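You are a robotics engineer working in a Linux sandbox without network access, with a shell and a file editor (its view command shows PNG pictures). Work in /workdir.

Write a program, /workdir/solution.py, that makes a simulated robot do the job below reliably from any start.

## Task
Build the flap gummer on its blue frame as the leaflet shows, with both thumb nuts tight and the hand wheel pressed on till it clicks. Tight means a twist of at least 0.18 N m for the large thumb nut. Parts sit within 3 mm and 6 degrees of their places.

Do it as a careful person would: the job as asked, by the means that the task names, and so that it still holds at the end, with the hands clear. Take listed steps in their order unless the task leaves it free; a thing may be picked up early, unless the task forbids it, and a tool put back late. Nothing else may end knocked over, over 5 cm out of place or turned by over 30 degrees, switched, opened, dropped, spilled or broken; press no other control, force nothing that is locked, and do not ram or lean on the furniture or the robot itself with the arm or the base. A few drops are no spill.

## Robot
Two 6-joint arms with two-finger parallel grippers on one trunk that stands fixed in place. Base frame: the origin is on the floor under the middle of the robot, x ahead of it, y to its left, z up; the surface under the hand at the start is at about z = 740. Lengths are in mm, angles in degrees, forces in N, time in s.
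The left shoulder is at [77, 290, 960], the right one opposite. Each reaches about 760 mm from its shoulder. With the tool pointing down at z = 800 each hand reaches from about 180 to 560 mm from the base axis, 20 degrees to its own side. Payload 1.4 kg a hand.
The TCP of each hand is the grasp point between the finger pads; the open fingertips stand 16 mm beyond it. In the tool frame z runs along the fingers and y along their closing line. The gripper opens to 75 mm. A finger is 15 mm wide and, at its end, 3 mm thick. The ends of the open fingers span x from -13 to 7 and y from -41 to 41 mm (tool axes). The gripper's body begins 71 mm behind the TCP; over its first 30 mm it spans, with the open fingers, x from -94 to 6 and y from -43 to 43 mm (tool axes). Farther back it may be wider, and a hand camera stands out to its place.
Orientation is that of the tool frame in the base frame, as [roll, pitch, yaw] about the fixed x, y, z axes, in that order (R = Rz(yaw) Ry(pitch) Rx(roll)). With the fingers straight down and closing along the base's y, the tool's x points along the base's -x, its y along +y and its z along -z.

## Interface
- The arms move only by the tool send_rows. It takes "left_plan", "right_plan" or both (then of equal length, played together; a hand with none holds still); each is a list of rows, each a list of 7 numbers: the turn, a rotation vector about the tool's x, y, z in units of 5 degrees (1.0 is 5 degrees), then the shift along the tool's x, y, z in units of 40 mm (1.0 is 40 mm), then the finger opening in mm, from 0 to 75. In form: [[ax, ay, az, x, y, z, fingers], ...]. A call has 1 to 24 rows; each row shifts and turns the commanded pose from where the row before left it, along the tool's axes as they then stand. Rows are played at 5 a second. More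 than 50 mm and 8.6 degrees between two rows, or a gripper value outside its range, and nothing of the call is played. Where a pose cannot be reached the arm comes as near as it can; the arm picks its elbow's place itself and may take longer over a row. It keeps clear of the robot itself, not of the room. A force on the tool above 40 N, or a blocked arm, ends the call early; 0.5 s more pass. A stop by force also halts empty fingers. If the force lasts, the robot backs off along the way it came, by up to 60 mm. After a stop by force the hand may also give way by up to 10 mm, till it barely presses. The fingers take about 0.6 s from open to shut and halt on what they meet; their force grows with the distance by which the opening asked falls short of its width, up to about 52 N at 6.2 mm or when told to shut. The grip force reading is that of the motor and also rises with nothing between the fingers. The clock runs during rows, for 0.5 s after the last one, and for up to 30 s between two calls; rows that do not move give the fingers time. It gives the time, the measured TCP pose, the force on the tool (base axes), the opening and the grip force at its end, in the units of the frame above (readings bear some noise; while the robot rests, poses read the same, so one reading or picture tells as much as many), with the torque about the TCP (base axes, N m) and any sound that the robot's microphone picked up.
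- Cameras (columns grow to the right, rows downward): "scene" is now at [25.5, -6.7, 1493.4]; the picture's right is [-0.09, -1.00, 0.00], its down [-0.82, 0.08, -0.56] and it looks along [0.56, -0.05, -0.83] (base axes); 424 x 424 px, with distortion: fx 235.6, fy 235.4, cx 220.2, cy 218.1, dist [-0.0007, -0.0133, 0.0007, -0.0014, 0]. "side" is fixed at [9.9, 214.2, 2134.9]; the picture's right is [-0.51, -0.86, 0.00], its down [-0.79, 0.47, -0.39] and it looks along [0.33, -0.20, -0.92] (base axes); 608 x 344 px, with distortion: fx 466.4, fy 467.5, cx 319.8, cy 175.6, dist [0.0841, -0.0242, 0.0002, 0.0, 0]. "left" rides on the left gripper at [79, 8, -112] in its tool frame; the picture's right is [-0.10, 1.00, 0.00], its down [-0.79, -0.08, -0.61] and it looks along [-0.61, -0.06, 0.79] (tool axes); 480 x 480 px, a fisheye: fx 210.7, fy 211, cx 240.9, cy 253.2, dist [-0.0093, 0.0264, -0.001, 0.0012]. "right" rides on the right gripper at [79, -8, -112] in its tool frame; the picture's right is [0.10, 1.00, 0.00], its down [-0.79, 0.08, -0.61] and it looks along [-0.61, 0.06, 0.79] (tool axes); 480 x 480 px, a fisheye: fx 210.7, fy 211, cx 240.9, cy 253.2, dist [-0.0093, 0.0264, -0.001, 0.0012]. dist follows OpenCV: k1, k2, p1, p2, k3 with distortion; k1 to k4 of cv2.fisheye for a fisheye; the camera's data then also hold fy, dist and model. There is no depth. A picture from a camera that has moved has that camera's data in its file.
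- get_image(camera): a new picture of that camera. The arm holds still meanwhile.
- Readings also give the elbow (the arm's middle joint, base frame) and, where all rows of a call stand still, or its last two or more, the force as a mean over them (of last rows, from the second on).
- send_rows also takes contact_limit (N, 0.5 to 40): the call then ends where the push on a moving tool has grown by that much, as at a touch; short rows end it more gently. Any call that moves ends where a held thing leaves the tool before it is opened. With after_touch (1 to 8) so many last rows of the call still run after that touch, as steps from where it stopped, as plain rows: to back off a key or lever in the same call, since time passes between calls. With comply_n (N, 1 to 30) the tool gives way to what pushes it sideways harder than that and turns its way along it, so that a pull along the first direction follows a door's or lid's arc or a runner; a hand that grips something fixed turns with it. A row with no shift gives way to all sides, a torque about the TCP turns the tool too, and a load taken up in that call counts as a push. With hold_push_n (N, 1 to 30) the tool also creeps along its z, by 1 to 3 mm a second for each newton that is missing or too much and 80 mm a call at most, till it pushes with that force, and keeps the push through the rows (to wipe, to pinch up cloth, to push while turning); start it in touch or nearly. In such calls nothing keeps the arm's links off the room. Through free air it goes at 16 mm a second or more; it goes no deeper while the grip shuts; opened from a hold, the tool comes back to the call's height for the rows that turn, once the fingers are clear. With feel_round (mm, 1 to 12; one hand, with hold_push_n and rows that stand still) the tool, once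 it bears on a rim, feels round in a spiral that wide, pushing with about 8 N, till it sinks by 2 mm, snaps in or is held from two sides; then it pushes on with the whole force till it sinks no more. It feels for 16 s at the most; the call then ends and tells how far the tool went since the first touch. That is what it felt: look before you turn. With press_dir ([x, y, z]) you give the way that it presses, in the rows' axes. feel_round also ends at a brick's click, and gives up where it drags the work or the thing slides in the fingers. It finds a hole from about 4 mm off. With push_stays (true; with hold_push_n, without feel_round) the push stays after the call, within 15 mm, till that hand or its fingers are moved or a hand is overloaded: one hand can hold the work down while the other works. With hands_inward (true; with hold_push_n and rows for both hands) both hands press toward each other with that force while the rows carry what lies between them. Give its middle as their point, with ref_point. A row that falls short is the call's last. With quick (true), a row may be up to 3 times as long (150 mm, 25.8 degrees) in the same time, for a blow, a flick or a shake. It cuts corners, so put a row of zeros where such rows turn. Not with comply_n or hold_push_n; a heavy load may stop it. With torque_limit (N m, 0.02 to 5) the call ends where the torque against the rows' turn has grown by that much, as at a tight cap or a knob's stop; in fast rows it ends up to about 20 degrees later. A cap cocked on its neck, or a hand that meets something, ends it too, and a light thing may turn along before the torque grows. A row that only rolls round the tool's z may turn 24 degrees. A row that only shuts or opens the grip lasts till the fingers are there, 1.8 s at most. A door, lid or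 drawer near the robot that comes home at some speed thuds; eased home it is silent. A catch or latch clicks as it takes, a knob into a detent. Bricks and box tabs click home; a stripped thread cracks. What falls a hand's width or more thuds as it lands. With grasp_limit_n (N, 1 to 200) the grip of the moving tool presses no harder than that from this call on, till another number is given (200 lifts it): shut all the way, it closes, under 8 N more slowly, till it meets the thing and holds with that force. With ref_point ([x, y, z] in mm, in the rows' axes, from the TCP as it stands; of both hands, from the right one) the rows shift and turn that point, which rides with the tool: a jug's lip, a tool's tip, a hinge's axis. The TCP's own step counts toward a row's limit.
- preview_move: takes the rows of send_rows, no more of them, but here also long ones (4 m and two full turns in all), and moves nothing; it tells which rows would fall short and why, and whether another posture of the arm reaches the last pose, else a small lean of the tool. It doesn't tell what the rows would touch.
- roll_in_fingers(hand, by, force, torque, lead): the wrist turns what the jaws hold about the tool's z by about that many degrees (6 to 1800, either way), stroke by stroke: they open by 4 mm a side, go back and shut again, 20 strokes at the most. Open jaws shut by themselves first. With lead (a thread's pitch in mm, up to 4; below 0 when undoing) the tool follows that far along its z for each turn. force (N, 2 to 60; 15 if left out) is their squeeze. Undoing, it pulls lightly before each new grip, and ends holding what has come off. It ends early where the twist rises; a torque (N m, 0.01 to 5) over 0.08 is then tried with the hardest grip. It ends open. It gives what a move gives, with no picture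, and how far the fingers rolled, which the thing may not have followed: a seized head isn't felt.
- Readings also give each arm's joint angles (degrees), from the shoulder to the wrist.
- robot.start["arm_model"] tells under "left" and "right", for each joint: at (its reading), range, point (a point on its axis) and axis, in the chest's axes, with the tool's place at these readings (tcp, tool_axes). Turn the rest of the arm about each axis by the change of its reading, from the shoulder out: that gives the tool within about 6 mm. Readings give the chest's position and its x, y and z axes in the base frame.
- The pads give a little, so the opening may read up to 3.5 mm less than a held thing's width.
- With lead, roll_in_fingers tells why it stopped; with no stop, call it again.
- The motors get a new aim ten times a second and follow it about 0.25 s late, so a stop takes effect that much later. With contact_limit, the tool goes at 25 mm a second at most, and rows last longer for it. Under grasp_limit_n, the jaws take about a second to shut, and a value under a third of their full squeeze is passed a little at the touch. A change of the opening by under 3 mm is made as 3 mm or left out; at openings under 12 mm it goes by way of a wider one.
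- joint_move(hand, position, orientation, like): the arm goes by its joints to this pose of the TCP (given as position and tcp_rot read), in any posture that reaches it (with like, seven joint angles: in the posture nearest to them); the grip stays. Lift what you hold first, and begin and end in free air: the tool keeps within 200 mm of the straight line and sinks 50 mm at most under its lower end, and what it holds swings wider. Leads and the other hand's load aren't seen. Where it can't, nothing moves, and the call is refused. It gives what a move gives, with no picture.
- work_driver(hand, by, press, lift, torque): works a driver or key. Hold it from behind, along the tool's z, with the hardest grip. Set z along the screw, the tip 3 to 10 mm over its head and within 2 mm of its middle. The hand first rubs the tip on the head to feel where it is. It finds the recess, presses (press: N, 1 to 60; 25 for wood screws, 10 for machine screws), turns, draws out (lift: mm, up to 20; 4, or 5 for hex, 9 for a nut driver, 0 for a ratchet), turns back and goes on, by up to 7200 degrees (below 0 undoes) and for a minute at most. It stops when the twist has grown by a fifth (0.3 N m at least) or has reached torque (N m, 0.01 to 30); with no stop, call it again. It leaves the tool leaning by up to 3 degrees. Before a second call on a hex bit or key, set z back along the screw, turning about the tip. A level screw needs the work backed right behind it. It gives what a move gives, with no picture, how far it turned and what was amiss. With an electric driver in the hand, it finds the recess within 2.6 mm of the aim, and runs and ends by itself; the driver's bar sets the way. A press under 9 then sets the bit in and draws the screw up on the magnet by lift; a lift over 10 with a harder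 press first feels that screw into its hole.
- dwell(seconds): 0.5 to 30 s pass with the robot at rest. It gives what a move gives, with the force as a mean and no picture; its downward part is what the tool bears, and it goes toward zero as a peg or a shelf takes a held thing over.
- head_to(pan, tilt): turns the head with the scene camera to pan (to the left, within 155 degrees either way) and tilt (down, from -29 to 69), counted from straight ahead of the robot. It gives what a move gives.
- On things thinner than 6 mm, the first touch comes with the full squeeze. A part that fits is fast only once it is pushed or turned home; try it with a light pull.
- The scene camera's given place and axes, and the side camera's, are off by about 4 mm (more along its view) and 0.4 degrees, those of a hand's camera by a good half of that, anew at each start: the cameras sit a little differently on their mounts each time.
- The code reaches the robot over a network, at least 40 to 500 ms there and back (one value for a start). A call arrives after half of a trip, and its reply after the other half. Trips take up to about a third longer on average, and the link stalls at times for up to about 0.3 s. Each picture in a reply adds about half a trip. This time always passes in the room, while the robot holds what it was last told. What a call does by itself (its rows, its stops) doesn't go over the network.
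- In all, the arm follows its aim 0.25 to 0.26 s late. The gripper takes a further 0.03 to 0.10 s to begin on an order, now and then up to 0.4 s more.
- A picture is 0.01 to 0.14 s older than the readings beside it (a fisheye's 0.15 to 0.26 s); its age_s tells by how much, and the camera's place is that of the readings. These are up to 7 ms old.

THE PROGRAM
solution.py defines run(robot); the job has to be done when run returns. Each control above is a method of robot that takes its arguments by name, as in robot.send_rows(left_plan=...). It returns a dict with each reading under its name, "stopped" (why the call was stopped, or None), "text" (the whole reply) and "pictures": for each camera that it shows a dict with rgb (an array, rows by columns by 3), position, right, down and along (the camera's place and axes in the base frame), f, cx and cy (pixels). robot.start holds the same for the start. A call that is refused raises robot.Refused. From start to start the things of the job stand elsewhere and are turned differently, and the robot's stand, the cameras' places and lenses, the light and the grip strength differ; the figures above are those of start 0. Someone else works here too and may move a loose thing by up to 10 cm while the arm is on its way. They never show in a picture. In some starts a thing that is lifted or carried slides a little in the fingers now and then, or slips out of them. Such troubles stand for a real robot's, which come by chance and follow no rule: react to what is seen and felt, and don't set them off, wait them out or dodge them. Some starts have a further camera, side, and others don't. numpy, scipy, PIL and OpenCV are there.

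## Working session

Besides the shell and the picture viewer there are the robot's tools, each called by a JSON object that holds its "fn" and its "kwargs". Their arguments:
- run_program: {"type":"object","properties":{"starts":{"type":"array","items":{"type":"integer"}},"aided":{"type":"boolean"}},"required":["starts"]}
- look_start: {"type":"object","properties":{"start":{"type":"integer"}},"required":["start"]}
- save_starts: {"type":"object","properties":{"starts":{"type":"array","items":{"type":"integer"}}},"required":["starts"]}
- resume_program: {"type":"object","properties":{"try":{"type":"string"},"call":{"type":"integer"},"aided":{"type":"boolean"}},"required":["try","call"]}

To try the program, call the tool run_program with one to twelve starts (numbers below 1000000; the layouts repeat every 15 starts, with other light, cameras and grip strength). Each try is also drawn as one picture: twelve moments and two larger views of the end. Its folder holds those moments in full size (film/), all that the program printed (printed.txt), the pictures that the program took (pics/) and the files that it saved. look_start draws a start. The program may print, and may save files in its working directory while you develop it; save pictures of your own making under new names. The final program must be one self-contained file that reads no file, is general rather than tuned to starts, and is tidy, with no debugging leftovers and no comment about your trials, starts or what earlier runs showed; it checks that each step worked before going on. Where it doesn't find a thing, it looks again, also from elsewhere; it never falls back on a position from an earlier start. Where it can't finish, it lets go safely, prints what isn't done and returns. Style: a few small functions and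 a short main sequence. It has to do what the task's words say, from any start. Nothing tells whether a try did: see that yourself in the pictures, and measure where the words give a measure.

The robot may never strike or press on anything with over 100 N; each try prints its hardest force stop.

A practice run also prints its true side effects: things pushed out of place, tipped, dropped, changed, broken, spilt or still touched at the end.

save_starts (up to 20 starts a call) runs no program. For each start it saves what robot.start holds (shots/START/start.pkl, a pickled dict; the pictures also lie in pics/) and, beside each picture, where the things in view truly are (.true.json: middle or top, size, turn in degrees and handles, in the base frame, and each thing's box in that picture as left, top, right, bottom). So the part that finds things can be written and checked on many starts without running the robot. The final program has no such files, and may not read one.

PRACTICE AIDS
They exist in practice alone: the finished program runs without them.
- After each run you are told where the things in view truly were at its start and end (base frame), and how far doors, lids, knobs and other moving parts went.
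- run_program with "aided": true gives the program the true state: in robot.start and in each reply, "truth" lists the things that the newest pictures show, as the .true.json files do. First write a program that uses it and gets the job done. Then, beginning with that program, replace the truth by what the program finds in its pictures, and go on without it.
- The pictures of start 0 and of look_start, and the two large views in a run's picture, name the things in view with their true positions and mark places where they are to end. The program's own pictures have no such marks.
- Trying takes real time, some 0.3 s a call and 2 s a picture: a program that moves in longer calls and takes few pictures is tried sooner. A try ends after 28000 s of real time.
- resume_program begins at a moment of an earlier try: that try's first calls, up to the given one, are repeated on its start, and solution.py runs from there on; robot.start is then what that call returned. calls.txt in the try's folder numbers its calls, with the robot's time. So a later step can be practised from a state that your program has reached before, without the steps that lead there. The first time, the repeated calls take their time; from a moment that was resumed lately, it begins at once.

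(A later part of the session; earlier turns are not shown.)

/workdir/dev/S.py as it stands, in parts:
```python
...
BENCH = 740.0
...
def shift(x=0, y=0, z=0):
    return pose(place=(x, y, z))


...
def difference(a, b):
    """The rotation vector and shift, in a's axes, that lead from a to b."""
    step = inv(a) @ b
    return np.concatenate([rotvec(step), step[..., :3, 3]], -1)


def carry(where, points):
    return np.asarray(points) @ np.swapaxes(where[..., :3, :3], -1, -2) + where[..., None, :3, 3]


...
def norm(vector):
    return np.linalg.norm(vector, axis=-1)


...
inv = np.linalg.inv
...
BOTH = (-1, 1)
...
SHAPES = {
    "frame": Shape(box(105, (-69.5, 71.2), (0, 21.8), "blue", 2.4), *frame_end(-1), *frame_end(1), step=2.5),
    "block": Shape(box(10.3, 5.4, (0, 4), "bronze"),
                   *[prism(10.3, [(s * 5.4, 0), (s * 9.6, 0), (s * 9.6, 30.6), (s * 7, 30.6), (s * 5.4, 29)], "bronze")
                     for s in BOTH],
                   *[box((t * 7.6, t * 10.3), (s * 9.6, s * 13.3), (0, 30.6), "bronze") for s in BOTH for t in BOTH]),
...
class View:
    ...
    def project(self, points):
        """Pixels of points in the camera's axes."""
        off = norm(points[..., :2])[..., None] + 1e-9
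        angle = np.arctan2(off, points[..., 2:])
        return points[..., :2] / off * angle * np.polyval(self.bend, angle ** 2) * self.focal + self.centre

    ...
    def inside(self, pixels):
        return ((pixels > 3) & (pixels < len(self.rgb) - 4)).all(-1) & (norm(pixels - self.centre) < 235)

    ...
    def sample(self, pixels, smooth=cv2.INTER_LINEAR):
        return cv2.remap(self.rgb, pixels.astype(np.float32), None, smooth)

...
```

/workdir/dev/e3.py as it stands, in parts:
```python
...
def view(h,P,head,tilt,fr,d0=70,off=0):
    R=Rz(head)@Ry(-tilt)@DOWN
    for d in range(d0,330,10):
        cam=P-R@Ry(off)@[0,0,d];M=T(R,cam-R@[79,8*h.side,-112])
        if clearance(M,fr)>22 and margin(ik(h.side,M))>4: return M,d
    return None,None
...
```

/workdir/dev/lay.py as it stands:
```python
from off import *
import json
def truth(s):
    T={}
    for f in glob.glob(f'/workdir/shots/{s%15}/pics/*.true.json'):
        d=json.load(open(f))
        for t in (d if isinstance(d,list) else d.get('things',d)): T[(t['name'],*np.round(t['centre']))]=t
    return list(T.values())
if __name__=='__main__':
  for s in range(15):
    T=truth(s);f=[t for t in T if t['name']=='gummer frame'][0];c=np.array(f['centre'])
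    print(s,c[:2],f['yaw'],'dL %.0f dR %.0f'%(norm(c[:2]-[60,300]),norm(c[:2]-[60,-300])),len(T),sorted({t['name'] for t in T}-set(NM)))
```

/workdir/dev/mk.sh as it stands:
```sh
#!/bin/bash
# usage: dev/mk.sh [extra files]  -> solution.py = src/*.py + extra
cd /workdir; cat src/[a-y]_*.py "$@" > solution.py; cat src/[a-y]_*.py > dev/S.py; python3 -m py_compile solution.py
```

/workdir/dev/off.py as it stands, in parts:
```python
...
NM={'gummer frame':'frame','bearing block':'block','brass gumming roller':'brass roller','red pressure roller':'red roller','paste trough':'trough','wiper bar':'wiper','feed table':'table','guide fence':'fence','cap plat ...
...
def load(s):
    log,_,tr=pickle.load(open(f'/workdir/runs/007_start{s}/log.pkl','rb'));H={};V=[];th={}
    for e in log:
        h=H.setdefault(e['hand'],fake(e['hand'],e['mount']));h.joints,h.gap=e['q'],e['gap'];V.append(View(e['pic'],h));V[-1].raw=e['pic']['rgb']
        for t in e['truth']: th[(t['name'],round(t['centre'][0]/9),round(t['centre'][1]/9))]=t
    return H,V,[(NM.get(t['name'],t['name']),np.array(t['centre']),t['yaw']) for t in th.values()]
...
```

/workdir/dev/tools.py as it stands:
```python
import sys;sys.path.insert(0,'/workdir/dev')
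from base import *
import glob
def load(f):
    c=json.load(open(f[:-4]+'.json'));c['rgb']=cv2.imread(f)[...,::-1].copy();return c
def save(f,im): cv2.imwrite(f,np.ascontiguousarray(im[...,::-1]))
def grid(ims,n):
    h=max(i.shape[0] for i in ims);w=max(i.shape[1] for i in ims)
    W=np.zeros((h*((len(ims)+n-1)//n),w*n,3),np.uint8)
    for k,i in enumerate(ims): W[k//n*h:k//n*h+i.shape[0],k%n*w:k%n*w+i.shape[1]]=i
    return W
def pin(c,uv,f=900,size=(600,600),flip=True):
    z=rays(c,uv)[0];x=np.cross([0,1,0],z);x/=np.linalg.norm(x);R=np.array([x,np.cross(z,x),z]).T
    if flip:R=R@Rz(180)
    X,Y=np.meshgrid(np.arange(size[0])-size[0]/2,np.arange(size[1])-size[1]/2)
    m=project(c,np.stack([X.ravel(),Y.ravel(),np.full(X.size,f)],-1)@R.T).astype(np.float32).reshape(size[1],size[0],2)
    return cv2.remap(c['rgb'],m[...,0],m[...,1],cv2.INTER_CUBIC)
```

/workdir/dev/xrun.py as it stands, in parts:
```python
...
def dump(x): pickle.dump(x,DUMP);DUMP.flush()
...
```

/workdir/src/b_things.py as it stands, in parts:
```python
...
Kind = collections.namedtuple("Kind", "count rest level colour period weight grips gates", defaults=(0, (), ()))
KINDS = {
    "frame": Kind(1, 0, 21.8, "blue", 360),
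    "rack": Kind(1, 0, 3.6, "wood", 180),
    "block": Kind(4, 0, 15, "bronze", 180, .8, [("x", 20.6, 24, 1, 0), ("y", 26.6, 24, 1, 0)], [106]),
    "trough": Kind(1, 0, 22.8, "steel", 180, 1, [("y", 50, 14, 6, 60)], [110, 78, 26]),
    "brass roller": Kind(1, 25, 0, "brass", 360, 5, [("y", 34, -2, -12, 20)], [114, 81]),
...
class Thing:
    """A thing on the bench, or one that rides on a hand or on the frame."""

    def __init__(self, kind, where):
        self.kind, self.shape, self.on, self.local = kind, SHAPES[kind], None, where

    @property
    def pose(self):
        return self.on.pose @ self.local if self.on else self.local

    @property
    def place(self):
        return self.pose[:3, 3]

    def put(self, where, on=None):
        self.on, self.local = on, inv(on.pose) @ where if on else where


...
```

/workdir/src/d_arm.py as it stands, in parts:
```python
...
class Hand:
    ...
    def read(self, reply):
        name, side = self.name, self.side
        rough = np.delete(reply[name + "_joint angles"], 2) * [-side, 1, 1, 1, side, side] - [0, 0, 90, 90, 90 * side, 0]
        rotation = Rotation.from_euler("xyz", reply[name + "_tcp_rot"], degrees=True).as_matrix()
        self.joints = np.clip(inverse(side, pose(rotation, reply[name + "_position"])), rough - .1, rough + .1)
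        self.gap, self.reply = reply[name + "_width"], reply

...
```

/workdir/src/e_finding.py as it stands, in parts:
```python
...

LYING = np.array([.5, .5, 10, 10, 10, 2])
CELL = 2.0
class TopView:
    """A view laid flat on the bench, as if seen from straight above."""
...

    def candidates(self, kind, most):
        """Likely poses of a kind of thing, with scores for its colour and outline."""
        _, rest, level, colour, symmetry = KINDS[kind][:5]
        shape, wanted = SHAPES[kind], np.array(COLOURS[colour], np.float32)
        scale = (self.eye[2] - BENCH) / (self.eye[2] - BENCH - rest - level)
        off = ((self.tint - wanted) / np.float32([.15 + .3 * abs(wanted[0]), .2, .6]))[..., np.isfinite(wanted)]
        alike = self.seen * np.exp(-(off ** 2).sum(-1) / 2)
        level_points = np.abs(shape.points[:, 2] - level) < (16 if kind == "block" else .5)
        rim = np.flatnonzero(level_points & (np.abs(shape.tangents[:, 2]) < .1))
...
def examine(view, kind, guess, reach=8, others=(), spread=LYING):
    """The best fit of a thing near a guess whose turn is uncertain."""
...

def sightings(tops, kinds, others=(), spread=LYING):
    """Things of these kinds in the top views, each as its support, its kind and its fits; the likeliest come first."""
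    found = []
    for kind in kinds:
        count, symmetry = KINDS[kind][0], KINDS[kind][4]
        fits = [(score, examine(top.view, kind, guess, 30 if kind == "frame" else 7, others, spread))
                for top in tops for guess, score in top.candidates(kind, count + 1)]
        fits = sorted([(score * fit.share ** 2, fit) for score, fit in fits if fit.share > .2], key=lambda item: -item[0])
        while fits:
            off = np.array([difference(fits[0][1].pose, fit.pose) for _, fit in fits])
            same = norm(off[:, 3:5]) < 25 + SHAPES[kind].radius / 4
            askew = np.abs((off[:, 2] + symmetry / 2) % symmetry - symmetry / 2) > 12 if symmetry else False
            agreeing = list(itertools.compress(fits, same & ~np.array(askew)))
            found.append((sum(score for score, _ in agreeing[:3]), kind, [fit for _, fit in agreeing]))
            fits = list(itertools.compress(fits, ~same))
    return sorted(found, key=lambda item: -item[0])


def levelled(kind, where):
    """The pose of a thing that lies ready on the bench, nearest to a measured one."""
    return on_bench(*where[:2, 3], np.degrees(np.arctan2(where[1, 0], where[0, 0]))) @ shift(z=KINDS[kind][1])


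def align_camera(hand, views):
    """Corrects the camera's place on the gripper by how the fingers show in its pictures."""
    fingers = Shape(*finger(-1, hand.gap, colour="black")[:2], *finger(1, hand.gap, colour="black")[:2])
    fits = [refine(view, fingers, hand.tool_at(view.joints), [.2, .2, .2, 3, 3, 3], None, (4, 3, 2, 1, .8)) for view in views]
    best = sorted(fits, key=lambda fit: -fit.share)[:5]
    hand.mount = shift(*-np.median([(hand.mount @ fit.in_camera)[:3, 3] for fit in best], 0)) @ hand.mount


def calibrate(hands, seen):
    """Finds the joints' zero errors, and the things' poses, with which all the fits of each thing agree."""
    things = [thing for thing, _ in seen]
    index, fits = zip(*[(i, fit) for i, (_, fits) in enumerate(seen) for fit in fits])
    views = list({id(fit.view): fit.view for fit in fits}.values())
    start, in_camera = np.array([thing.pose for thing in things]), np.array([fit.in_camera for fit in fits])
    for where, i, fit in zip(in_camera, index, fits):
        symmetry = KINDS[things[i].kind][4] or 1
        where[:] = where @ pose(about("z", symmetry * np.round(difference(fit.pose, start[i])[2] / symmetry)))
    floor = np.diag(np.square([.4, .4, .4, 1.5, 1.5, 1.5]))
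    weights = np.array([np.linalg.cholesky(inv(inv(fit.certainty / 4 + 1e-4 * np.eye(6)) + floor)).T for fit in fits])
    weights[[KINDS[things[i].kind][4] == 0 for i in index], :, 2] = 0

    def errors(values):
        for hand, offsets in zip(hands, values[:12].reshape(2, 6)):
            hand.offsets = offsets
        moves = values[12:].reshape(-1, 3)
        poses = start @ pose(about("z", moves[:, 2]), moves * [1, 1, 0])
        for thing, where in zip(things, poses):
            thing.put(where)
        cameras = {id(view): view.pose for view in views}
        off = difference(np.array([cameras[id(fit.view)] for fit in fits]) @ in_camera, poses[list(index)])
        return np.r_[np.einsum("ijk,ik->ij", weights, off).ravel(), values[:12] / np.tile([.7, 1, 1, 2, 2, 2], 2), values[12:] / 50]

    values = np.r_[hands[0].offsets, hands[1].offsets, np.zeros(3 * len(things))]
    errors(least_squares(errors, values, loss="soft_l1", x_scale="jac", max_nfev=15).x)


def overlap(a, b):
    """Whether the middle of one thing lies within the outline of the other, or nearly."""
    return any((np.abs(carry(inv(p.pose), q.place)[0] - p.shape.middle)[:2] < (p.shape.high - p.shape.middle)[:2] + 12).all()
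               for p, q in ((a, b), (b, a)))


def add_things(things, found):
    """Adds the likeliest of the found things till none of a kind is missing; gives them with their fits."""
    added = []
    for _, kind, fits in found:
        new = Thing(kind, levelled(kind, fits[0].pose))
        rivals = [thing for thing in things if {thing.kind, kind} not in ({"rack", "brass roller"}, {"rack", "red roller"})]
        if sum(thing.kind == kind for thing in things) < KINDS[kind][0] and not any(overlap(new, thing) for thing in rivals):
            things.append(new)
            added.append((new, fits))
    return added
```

```bash
cd /workdir && python3 - <<'E'
s=open('src/e_finding.py').read()
a=s.index("def sightings(");b=s.index("def levelled(")
s=s[:a]+'''def confirm(tops, kind, guess, others, spread):
    """The fits of a guess that agree, in the nearest views that show its place, and their mean share."""
    radius, period = SHAPES[kind].radius, KINDS[kind].period or 1
    tops = sorted((top for top in tops if top.shows(guess, radius)), key=lambda top: norm(top.eye - guess[:3, 3]))
    fits = [examine(top.view, kind, guess, 7 + radius / 6, others, spread) for top in tops[:10 if kind == "frame" else 4]]
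    if not fits:
        return 0, []
    poses, shares = np.array([fit.pose for fit in fits]), np.array([fit.share for fit in fits])
    off = np.array([difference(where, poses) for where in poses])
    agree = (norm(off[..., 3:5]) < 2 * spread[3]) & (np.abs((off[..., 2] + period / 2) % period - period / 2) < 12)
    shares = shares * agree[(agree @ shares ** 3).argmax()]
    return shares.sum() / (len(fits) + .5), [fits[i] for i in np.argsort(-shares) if shares[i] > .6 * shares.max()]


def sightings(tops, kinds, others=(), spread=LYING):
    """Things of these kinds in the top views, each as its support, its kind and its fits; the likeliest come first."""
    found = []
    for kind in kinds:
        count, groups = KINDS[kind].count, []
        guesses = sorted((item for top in tops for item in top.candidates(kind, count + 1)), key=lambda item: -item[1])
        while guesses:
            same = np.array([norm(guess - guesses[0][0])[:2].sum() for guess, _ in guesses]) < 25 + SHAPES[kind].radius / 3
            groups.append((np.array([score for _, score in guesses])[same][:3].sum(), guesses[0][0]))
            guesses = list(itertools.compress(guesses, ~same))
        for score, guess in sorted(groups, key=lambda item: -item[0])[:count + (1 if kind == "frame" else 4)]:
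            share, fits = confirm(tops, kind, guess, others, spread)
            found += [(share * score ** .5, kind, fits)] if fits else []
    return sorted(found, key=lambda item: -item[0])


'''+s[b:]
s=s.replace('''    def candidates(self''','''    def shows(self, where, radius):
        """Whether most of the bench around a place is in this view."""
        marks = where[:2, 3] + radius * np.array([(0, 0), (.7, 0), (-.7, 0), (0, .7), (0, -.7)])
        return cv2.remap(np.uint8(self.seen), np.float32([marks - self.grid[0, 0, :2]]) / CELL, None, cv2.INTER_NEAREST).sum() > 3

    def candidates(self''')
s=s.replace("same = np.array([norm(guess - guesses[0][0])[:2].sum() for guess, _ in guesses]) < 25 + SHAPES[kind].radius / 3","same = norm(np.array([(guess - guesses[0][0])[:2, 3] for guess, _ in guesses])) < 20 + SHAPES[kind].radius / 3")
s=s.replace('''        rivals = [thing for thing in things if {thing.kind, kind} not in ({"rack", "brass roller"}, {"rack", "red roller"})]
''','').replace("for thing in rivals","for thing in things")
open('src/e_finding.py','w').write(s)
s=open('src/b_things.py').read()
s=s.replace('''    "rack": Kind(1, 0, 3.6, "wood", 180),\n''','')
open('src/b_things.py','w').write(s)
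E
cat > dev/t_survey.py <<'E'
from off import *
from lay import truth
import sys
for s in map(int,sys.argv[1:]):
    H,V,th=load(s);V=V[:22];hs=list(H.values());t0=time.time();th+=[(NM[t['name']],np.array(t['centre']),t['yaw']) for t in truth(s)]
    for h in hs: align_camera(h,[v for v in V if v.hand is h][:8])
    things=[];f=sightings([TopView(v) for v in V],['frame'],spread=np.array([5,5,10,25,25,20]));seen=add_things(things,f);sh=[round(x.share,2) for x in seen[0][1]]
    calibrate(hs,seen);o1=np.r_[hs[0].offsets,hs[1].offsets];t1=time.time();fs=[round(x[0],2) for x in f]
    f=sightings([TopView(v) for v in V],[k for k in KINDS if k!='frame'],things[:1],np.array([1.5,1.5,10,10,10,5]));t2=time.time()
    seen+=add_things(things,f);calibrate(hs,seen)
    print('start',s,np.array(fs),np.array(sh),np.round([t1-t0,t2-t1,time.time()-t2]),'d',np.abs(np.r_[hs[0].offsets,hs[1].offsets]-o1).max().round(1))
    o=[];E=[]
    for t,fs in seen:
        m=carry(t.pose,t.shape.middle)[0];d=[(norm((x[1]-m)[:2]),x[0],(x[1]-m)[:2],x[2]) for x in th];d=min(d,key=lambda a:a[0]);sup=[x[0] for x in f if x[2] is fs]
        nxt=[x[0] for x in f if x[1]==t.kind and not any(x[2] is y[1] for y in seen) and not any(overlap(Thing(t.kind,x[2][0].pose),u) for u in things)][:1]
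        if d[1]==t.kind and d[0]<35:
            E.append(d[2]);P=KINDS[t.kind].period
            if P:
                dy=(np.degrees(np.arctan2(t.pose[1,0],t.pose[0,0]))-d[3]-90*('roller' in t.kind)+P/2)%P-P/2
                if abs(dy)>6: print('   YAW',t.kind,round(dy))
        elif t.kind not in('nut','wheel','buffer'): print('   BAD',t.kind,m.round(),d[:2],sup)
        if sup and (sup[0]<.35 or (nxt and nxt[0]>.6*sup[0])): o.append(f'{t.kind} {len(fs)} {sup[0]:.2f}/{(nxt or [0])[0]:.2f}')
    print('   n',len(things),'err max',np.abs(E-np.mean(E,0)).max(0).round(),'; '.join(o),flush=True)
    pickle.dump(([(t.kind,t.pose) for t in things],[(h.offsets,h.mount) for h in hs]),open(f'/workdir/data/world{s}.pkl','wb'))
E
dev/mk.sh; export OMP_NUM_THREADS=1 OPENBLAS_NUM_THREADS=1; (./py dev/t_survey.py 15 16 17 19 20 > /tmp/s1 2>&1 &  ./py dev/t_survey.py 22 24 26 27 29 > /tmp/s2 2>&1; wait); cat /tmp/s1 /tmp/s2
```

```text
start 15 [0.1  0.08] [0.36 0.28] [ 7. 16.  1.] d 2.5
   BAD trough [ 311. -613.  751.] (np.float64(305.4087076889745), 'fence') [np.float64(0.25155121973151795)]
   n 19 err max [22. 10.] cap 3 0.55/0.42; trough 2 0.25/0.13
start 16 [0.2  0.14] [0.57 0.47] [ 8. 16.  1.] d 1.2
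   n 19 err max [6. 3.] cap 4 0.56/0.38; nut 3 0.50/0.44; brass roller 1 0.16/0.10
start 17 [0.15 0.08] [0.58] [ 5. 15.  1.] d 4.0
   BAD cap [223. 421. 744.] (np.float64(298.16363848872635), 'wiper') [np.float64(0.3478252285807413)]
   BAD brass roller [  65. -781.  765.] (np.float64(378.26376456033046), 'cap') [np.float64(0.16054020592186022)]
   BAD block [489. 101. 755.] (np.float64(58.47591461145818), 'brass roller') [np.float64(0.05436353180946806)]
   n 19 err max [9. 8.] nut 3 0.69/0.43; cap 2 0.45/0.31; cap 2 0.35/0.31; block 2 0.31/0.00; block 1 0.22/0.00; brass roller 2 0.16/0.12; block 1 0.05/0.00
start 19 [0.17 0.14] [0.59 0.55] [ 8. 16.  1.] d 2.2
   BAD trough [ 201. -507.  751.] (np.float64(92.9058071438644), 'cap') [np.float64(0.36602578745742315)]
   n 19 err max [7. 5.] nut 1 0.46/0.42; brass roller 3 0.33/0.14
start 20 [0.45 0.06] [0.59 0.59 0.58 0.57 0.57 0.56 0.41 0.36] [ 8. 13.  1.] d 0.7
   BAD cap [270. 433. 744.] (np.float64(157.00628325713015), 'wiper') [np.float64(0.4077826426386306)]
   BAD brass roller [531. 258. 765.] (np.float64(41.897590175917706), 'brass roller') [np.float64(0.1594001865480985)]
   n 19 err max [7. 5.] cap 2 0.41/0.37; brass roller 1 0.16/0.09
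start 22 [0.22 0.05] [0.55 0.51 0.4 ] [ 8. 16.  1.] d 2.0
   BAD cap [ 640. -535.  744.] (np.float64(35.82398231325198), 'cap') [np.float64(0.7490854472108625)]
   BAD trough [ 226. -818.  751.] (np.float64(316.2672563062591), 'cap') [np.float64(0.16188212847500466)]
   n 19 err max [18. 10.] cap 4 0.68/0.43; trough 1 0.16/0.16
start 24 [0.08 0.04] [0.28] [ 4. 14.  1.] d 2.9
   BAD frame [421. 446. 808.] (np.float64(46.68558637588922), 'frame') []
   n 19 err max [6. 8.] nut 1 0.59/0.43; fence 2 0.46/0.28; brass roller 4 0.41/0.29; trough 2 0.37/0.25; table 1 0.31/0.09; block 1 0.21/0.00
start 26 [0.13 0.12] [0.38 0.37 0.31 0.25] [ 8. 16.  1.] d 3.1
   YAW frame -18
   BAD table [ 584. -558.  757.] (np.float64(93.92580366609813), 'table') [np.float64(0.4260346394684066)]
   BAD fence [ 496. -518.  748.] (np.float64(76.96752976589576), 'fence') [np.float64(0.4260233368480737)]
   BAD cap [278. 375. 744.] (np.float64(204.97670712026877), 'wiper') [np.float64(0.39679261751474204)]
   BAD trough [313. 180. 751.] (np.float64(46.13033451751322), 'wiper') [np.float64(0.3892688042912612)]
   BAD cap [273. 214. 744.] (np.float64(90.06048811175127), 'wiper') [np.float64(0.31127301681552527)]
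   BAD block [699.  -5. 755.] (np.float64(85.72151897467327), 'block') [np.float64(0.1913054445509383)]
   BAD block [ 607. -307.  755.] (np.float64(36.40092483513363), 'block') [np.float64(0.16956136922839748)]
   n 19 err max [16.  9.] fence 2 0.44/0.39; table 2 0.43/0.36; fence 2 0.43/0.39; cap 2 0.40/0.25; trough 3 0.39/0.33; cap 1 0.31/0.25; wheel 3 0.31/0.20; nut 3 0.29/0.24; buffer 1 0.27/0.20; brass roller 2 0.26/0.00; buffer 1 0.21/0.20; block 1 0.19/0.08; block 1 0.18/0.08; block 1 0.18/0.08; block 1 0.17/0.08
start 27 [0.51 0.35] [0.6  0.6  0.6  0.57 0.56 0.56 0.55 0.55 0.4  0.37] [ 9. 13.  1.] d 0.5
   n 19 err max [3. 5.] cap 4 0.71/0.44; cap 4 0.67/0.44; trough 3 0.49/0.30
start 29 [0.26 0.03] [0.55 0.52 0.44] [ 8. 15.  1.] d 1.5
   n 19 err max [13. 12.] cap 2 0.36/0.31; block 2 0.32/0.00; fence 1 0.27/0.22
```

```bash
cd /workdir && cat > dev/t_mosaic.py <<'E'
from off import *
import sys
def setup(s):
    H,V,th=load(s);V=V[:22];things,cal=pickle.load(open(f'/workdir/data/world{s}.pkl','rb'))
    for h,(o,m) in zip(H.values(),cal): h.offsets,h.mount=o,m
    return H,V,[Thing(k,p) for k,p in things]
if __name__=='__main__':
  out=[]
  for s in map(int,sys.argv[1:]):
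    H,V,T=setup(s)
    G=np.stack(np.meshgrid(np.arange(900,-150,-3.),np.arange(900,-900,-3.),[BENCH],indexing='ij'),-1)[:,:,0];acc=np.zeros(G.shape);W=np.zeros(G.shape[:2]);P=W*0;N=W*0
    for v in V:
        t=TopView(v);px=v.project(carry(inv(v.pose),G));at=np.float32((G-t.grid[0,0])[...,:2]/CELL);seen=cv2.remap(np.uint8(t.seen),at,None,0)
        w=seen/norm(G-t.eye)**8*1e20;acc+=v.sample(px)*w[...,None];W+=w;P+=cv2.remap(np.uint8(t.plain),at,None,0);N+=seen
    im=np.uint8(np.clip(acc/(W[...,None]+1e-9)*.45,0,1)**.8*255);pl=np.uint8(np.dstack([P/(N+1e-9)*255]*2+[np.where(N>0,P/(N+1e-9)*255,120)]))
    for t in T:
        c=carry(t.pose,t.shape.corners)[:,:2];cv2.polylines(im,[np.int32(cv2.convexHull(np.float32((900-c[:,::-1])/3)))],True,(255,0,255),1)
    out+=[im,pl]
  from PIL import Image
  Image.fromarray(np.vstack([np.hstack(out[i:i+2]) for i in range(0,len(out),2)])).save('/workdir/v/a.png')
E
./py dev/t_mosaic.py 15 19 20
```

```text
(no output)
```

View /workdir/v/a.png

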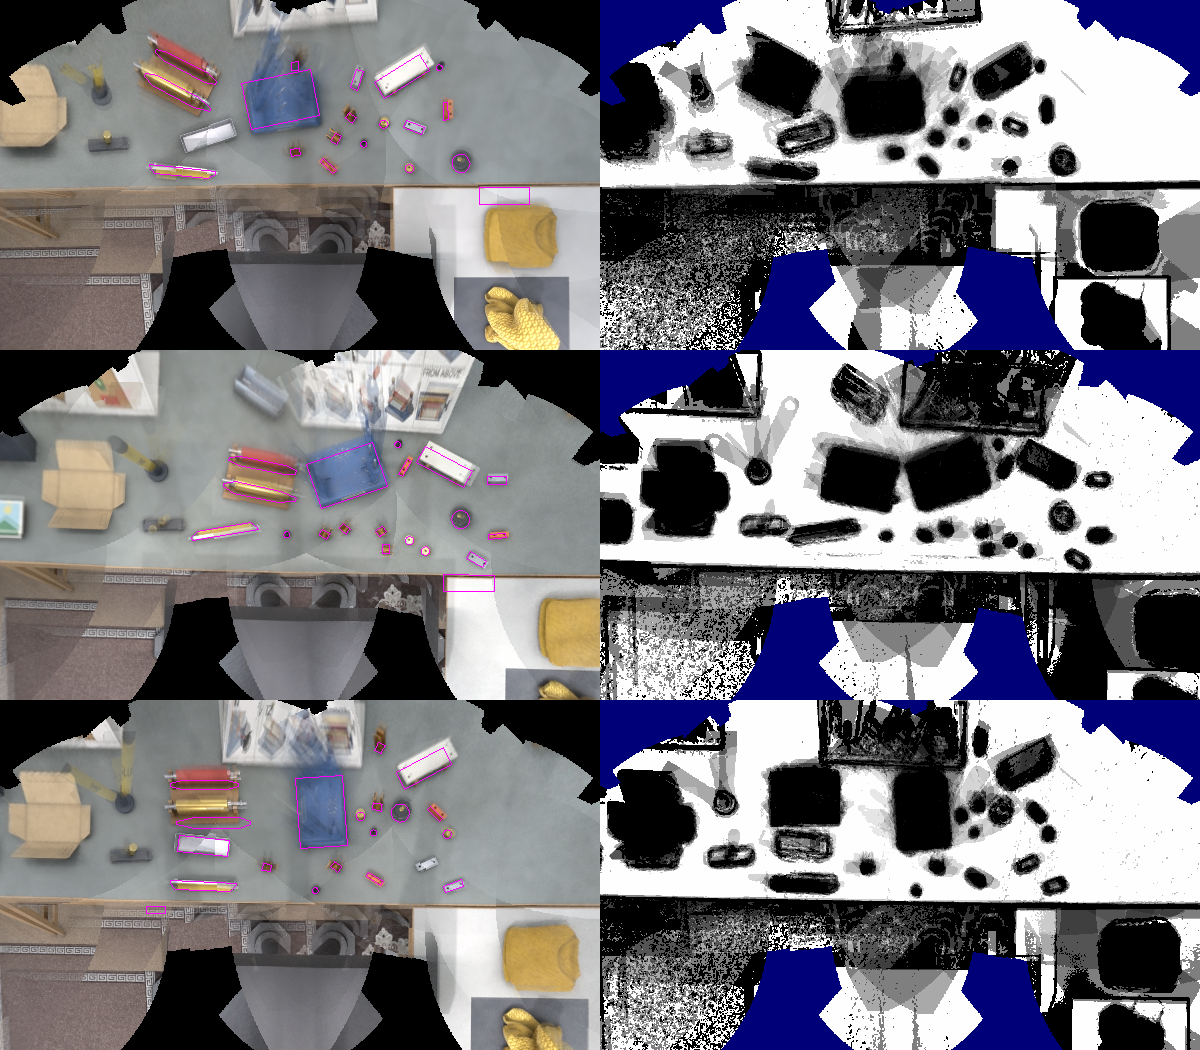

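```bash
cd /workdir && python3 - <<'E'
s=open('src/e_finding.py').read()
a=s.index("def confirm(");b=s.index("def levelled(")
s=s[:a]+'''def confirm(tops, kind, guesses, others=(), spread=LYING):
    """Fits a thing in the nearest views that show its place, each from its own guess where it has one. Gives the mean
    share of the fits that agree, and those fits."""
    radius, period, likely = SHAPES[kind].radius, KINDS[kind].period or 1, next(iter(guesses.values()))
    tops = sorted((top for top in tops if top in guesses or top.shows(likely, radius)), key=lambda top: norm(top.eye - likely[:3, 3]))
    fits = [examine(top.view, kind, guesses.get(top, likely), 7 + radius / 6, others, spread)
            for top in tops[:12 if kind == "frame" else 4]]
    if not fits:
        return 0, []
    poses, shares = np.array([fit.pose for fit in fits]), np.array([fit.share for fit in fits])
    off = np.array([difference(where, poses) for where in poses])
    agree = (norm(off[..., 3:5]) < 2.5 * spread[3]) & (np.abs((off[..., 2] + period / 2) % period - period / 2) < 12)
    shares = shares * agree[(agree @ shares ** 3).argmax()]
    return shares.sum() / (len(fits) + .5), [fits[i] for i in np.argsort(-shares) if shares[i] > .7 * shares.max()]


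def sightings(tops, kinds, others=(), spread=LYING):
    """Things of these kinds in the top views, each as its support, its kind and its fits; the likeliest come first."""
    found = []
    for kind in kinds:
        count, groups = KINDS[kind].count, []
        rest = sorted(((*item, top) for top in tops for item in top.candidates(kind, count + 1)), key=lambda item: -item[1])
        while rest:
            same = norm(np.array([(guess - rest[0][0])[:2, 3] for guess, _, _ in rest])) < 15 + SHAPES[kind].radius * .4
            group, rest = (list(itertools.compress(rest, which)) for which in (same, ~same))
            groups.append((sum(score for _, score, _ in group[:3]), {top: guess for guess, _, top in group}))
        for score, guesses in sorted(groups, key=lambda item: -item[0])[:count + (1 if kind == "frame" else 3)]:
            share, fits = confirm(tops, kind, guesses, others, spread)
            found += [(share * score ** .5, kind, fits)] if fits else []
    return sorted(found, key=lambda item: -item[0])


class Bench:
    """A map of the bench top: where it shows bare, and how far it extends."""
    STEP, SIZE = 4, 500

    def __init__(self, tops, inside):
        self.places = np.float32((np.mgrid[:self.SIZE, :self.SIZE][::-1].transpose(1, 2, 0) - self.SIZE / 2) * self.STEP)
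        seen, plain = (sum(top.at(getattr(top, name), self.places) for top in tops) for name in ("seen", "plain"))
        labels = cv2.connectedComponents(cv2.erode(np.uint8(plain > .55 * seen), np.ones((5, 5))))[1]
        ours = labels == np.bincount(labels[(labels > 0) & (norm(self.places - inside[:2]) < 280)]).argmax()
        self.top = cv2.fillConvexPoly(np.zeros_like(seen), cv2.convexHull(np.argwhere(ours.T)), 1)
        self.bare = self.top & np.uint8(plain > .3 * seen)

    def at(self, chart, places):
        return chart[tuple(np.moveaxis(np.int32(places[..., 1::-1] / self.STEP + self.SIZE / 2 + .5).clip(0, self.SIZE - 1), -1, 0))]

    def covered(self, corners):
        """The cells under each of these sets of points."""
        chart = np.zeros_like(self.top)
        for points in corners:
            cv2.fillConvexPoly(chart, cv2.convexHull(np.int32(points[:, :2] / self.STEP + self.SIZE / 2 + .5)), 1)
        return chart

    def account_for(self, things):
        """Known things and their shadows do not count as strange."""
        near = cv2.dilate(self.covered([thing.corners for thing in things]), cv2.getStructuringElement(cv2.MORPH_ELLIPSE, (11, 11)))
        self.bare = cv2.morphologyEx(self.bare | near & self.top, cv2.MORPH_CLOSE, np.ones((3, 3)))

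    def room(self, corners):
        """For each cell, how far it is from the bench's edge, from strange things and from these sets of points."""
        return cv2.distanceTransform(self.bare & ~self.covered(corners), cv2.DIST_L2, 5) * self.STEP


'''+s[b:]
a=s.index("    def shows(");b=s.index("    def candidates(")
s=s[:a]+'''    def at(self, chart, places):
        return cv2.remap(np.uint8(chart), np.float32(places - self.grid[0, 0, :2]) / CELL, None, cv2.INTER_NEAREST)

    def shows(self, where, radius):
        """Whether most of the bench around a place is in this view."""
        return self.at(self.seen, where[:2, 3] + radius * np.array([[(0, 0), (.7, 0), (-.7, 0), (0, .7), (0, -.7)]])).sum() > 3

'''+s[b:]
s+='''

def add_furniture(tops, things):
    """Adds the rest under the feed table, and the rack, on which the brass roller lies beside the red one."""
    kinds, added = {thing.kind: thing.pose for thing in things}, []
    if "table" in kinds and "rest" not in kinds:
        things.append(Thing("rest", kinds["table"] @ shift(z=-KINDS["table"].rest)))
    if "red roller" in kinds and "rack" not in kinds:
        racks = [Thing("rack", kinds["red roller"] @ shift(0, s * 40, -KINDS["red roller"].rest)) for s in BOTH]
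        tried = [confirm(tops, "brass roller", {None: kinds["red roller"] @ shift(0, s * 80)}, [*things, rack])
                 for s, rack in zip(BOTH, racks)]
        (_, fits), rack = max(zip(tried, racks), key=lambda item: item[0][0])
        added = add_things(things, [(1, "brass roller", fits)] if fits else [])
        things += [rack] if added else []
    return added
'''
s=s.replace("LYING = np.array([.5, .5, 10, 10, 10, 2])","LYING = np.array([1.5, 1.5, 10, 10, 10, 5])")
open('src/e_finding.py','w').write(s)
s=open('src/b_things.py').read()
s=s.replace('''    def put(self''','''    @property
    def corners(self):
        return carry(self.pose, self.shape.corners)

    def put(self''')
open('src/b_things.py','w').write(s)
s=open('dev/t_survey.py').read()
s=s.replace("f=sightings([TopView(v) for v in V],[k for k in KINDS if k!='frame'],things[:1],np.array([1.5,1.5,10,10,10,5]));t2=time.time()","""tops=[TopView(v) for v in V];B=Bench(tops,things[0].place)
    for t in tops: t.busy&=B.at(B.top,t.grid)>0
    f=sightings(tops,[k for k in KINDS if k not in('frame','brass roller')],things[:1]);t2=time.time()""")
s=s.replace("seen+=add_things(things,f);calibrate(hs,seen)\n    print","seen+=add_things(things,f);seen+=add_furniture(tops,things);calibrate(hs,seen);B.account_for(things);pickle.dump(B.__dict__,open(f'/workdir/data/bench{s}.pkl','wb'))\n    print('brass',np.array([x.share for x in seen[-1][1]]),end=' ');print")
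open('dev/t_survey.py','w').write(s)
E
cat > dev/sv.sh <<'E'
cd /workdir; dev/mk.sh; export OMP_NUM_THREADS=1 OPENBLAS_NUM_THREADS=1; (./py dev/t_survey.py 15 16 17 19 20 > /tmp/s1 2>&1 &  ./py dev/t_survey.py 22 24 26 27 29 > /tmp/s2 2>&1; wait); cat /tmp/s1 /tmp/s2 | sed 's/np.float64//g; s/\([0-9]\.[0-9][0-9]\)[0-9]*/\1/g'
E
bash dev/sv.sh
```

```text
brass [0.57 0.56 0.53 0.52] start 15 [0.15 0.13] [0.36 0.3  0.28] [ 8. 11.  2.] d 3.6
   YAW frame 8
   n 21 err max [18.  9.] wiper 1 0.22/0.11
brass [0.3  0.29 0.28 0.28] start 16 [0.22 0.14] [0.56 0.56] [8. 9. 1.] d 1.8
   BAD wiper [342. 120. 751.] ((50.15), 'wiper') [(0.38)]
   BAD trough [ 318. -131.  751.] ((90.65), 'fence') [(0.22)]
   n 17 err max [2. 2.] trough 4 0.22/0.07
brass [0.36] start 17 [0.19 0.09] [0.58 0.55] [5. 8. 1.] d 3.9
   BAD block [ 565. -378.  755.] ((26.52), 'fence') [(0.33)]
   BAD cap [ 684. -361.  744.] ((99.48), 'fence') [(0.29)]
   BAD trough [ 252. -358.  751.] ((83.85), 'block') [(0.11)]
   n 16 err max [9. 7.] block 2 0.34/0.00; block 2 0.31/0.00; cap 2 0.29/0.00; trough 1 0.12/0.06
brass [0.53 0.51 0.5 ] start 19 [0.22 0.11] [0.58 0.58 0.55 0.54] [10. 13.  2.] d 0.7
   BAD trough [744.   7. 751.] ((134.03), 'trough') [(0.20)]
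   n 21 err max [8. 3.] nut 3 0.58/0.50; trough 2 0.21/0.00
brass [0.58 0.54 0.5 ] start 20 [0.38 0.27] [0.59 0.59 0.58 0.58 0.56 0.54 0.42] [ 9. 11.  2.] d 0.7
   n 21 err max [7. 5.] 
brass [0.54 0.53 0.51 0.49] start 22 [0.21 0.06] [0.55 0.51] [ 8. 11.  2.] d 2.9
   BAD fence [ 694. -367.  748.] ((35.40), 'fence') [(0.88)]
   BAD cap [ 641. -537.  744.] ((37.24), 'cap') [(0.70)]
   n 21 err max [17.  9.] 
numpy/_core/fromnumeric.py:3860: RuntimeWarning: Mean of empty slice.
  return _methods._mean(a, axis=axis, dtype=dtype,
numpy/_core/_methods.py:144: RuntimeWarning: invalid value encountered in scalar divide
  ret = ret.dtype.type(ret / rcount)
brass [0.19 0.17] start 24 [0.05 0.03] [0.11 0.11] [5. 8. 0.] d 1.7
   BAD frame [ 291. -676.  808.] ((725.71), 'nut') []
   BAD trough [ 141. -680.  751.] ((798.15), 'nut') [(0.23)]
   BAD block [ 417. -441.  755.] ((461.37), 'nut') [(0.07)]
   BAD block [ 316. -522.  755.] ((575.09), 'nut') [(0.06)]
Traceback (most recent call last):
  File "/workdir/dev/t_survey.py", line 25, in <module>
    print('   n',len(things),'err max',np.abs(E-np.mean(E,0)).max(0).round(),'; '.join(o),flush=True)
                                       ~~~~~~~~~~~~~~~~~~~~~~~~~~^^^
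ValueError: zero-size array to reduction operation maximum which has no identity
```

```bash
cd /workdir; ls; ls src dev data | head -150; wc -l src/*.py
```

```text
__pycache__
data
dev
pics
py
runs
shots
solution.py
src
start0
v
data:
bench15.pkl
bench16.pkl
bench17.pkl
bench19.pkl
bench20.pkl
bench22.pkl
bench24.pkl
ck
frame3.pkl
long1.pkl
patched15.pkl
patched16.pkl
patched17.pkl
patched19.pkl
patched20.pkl
patched24.pkl
patched29.pkl
pinned15.pkl
pinned17.pkl
pinned19.pkl
scene1.pkl
truecal15.pkl
truecal16.pkl
truecal17.pkl
truecal19.pkl
truecal20.pkl
truecal22.pkl
truecal24.pkl
truecal26.pkl
truecal27.pkl
truecal29.pkl
world15.pkl
world16.pkl
world17.pkl
world19.pkl
world20.pkl
world22.pkl
world24.pkl
world26.pkl
world27.pkl
world29.pkl

dev:
S.py
__pycache__
arm.py
base.py
e1.py
e2.py
e3.py
e4.py
lay.py
lg.sh
m_frame.py
m_frame2.py
m_grip.py
m_grip2.py
m_kin.py
m_long.py
m_long2.py
m_scene.py
m_scene2.py
m_scene3.py
mk.sh
mkworld.py
mtools.py
off.py
replay.py
sv.sh
t_mosaic.py
t_plan.py
t_survey.py
t_truecal.py
t_truecal2.py
t_truecal3.py
tools.py
vis.py
vis0.py
x1.py
x2.py
x3.py
x4.py
xlib.py
xrun.py

src:
a_geometry.py
b_shapes.py
b_things.py
c_vision.py
d_arm.py
e_finding.py
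f_planning.py
g_handling.py
   80 src/a_geometry.py
  150 src/b_shapes.py
   73 src/b_things.py
  183 src/c_vision.py
  191 src/d_arm.py
  214 src/e_finding.py
  102 src/f_planning.py
  205 src/g_handling.py
 1198 total
```

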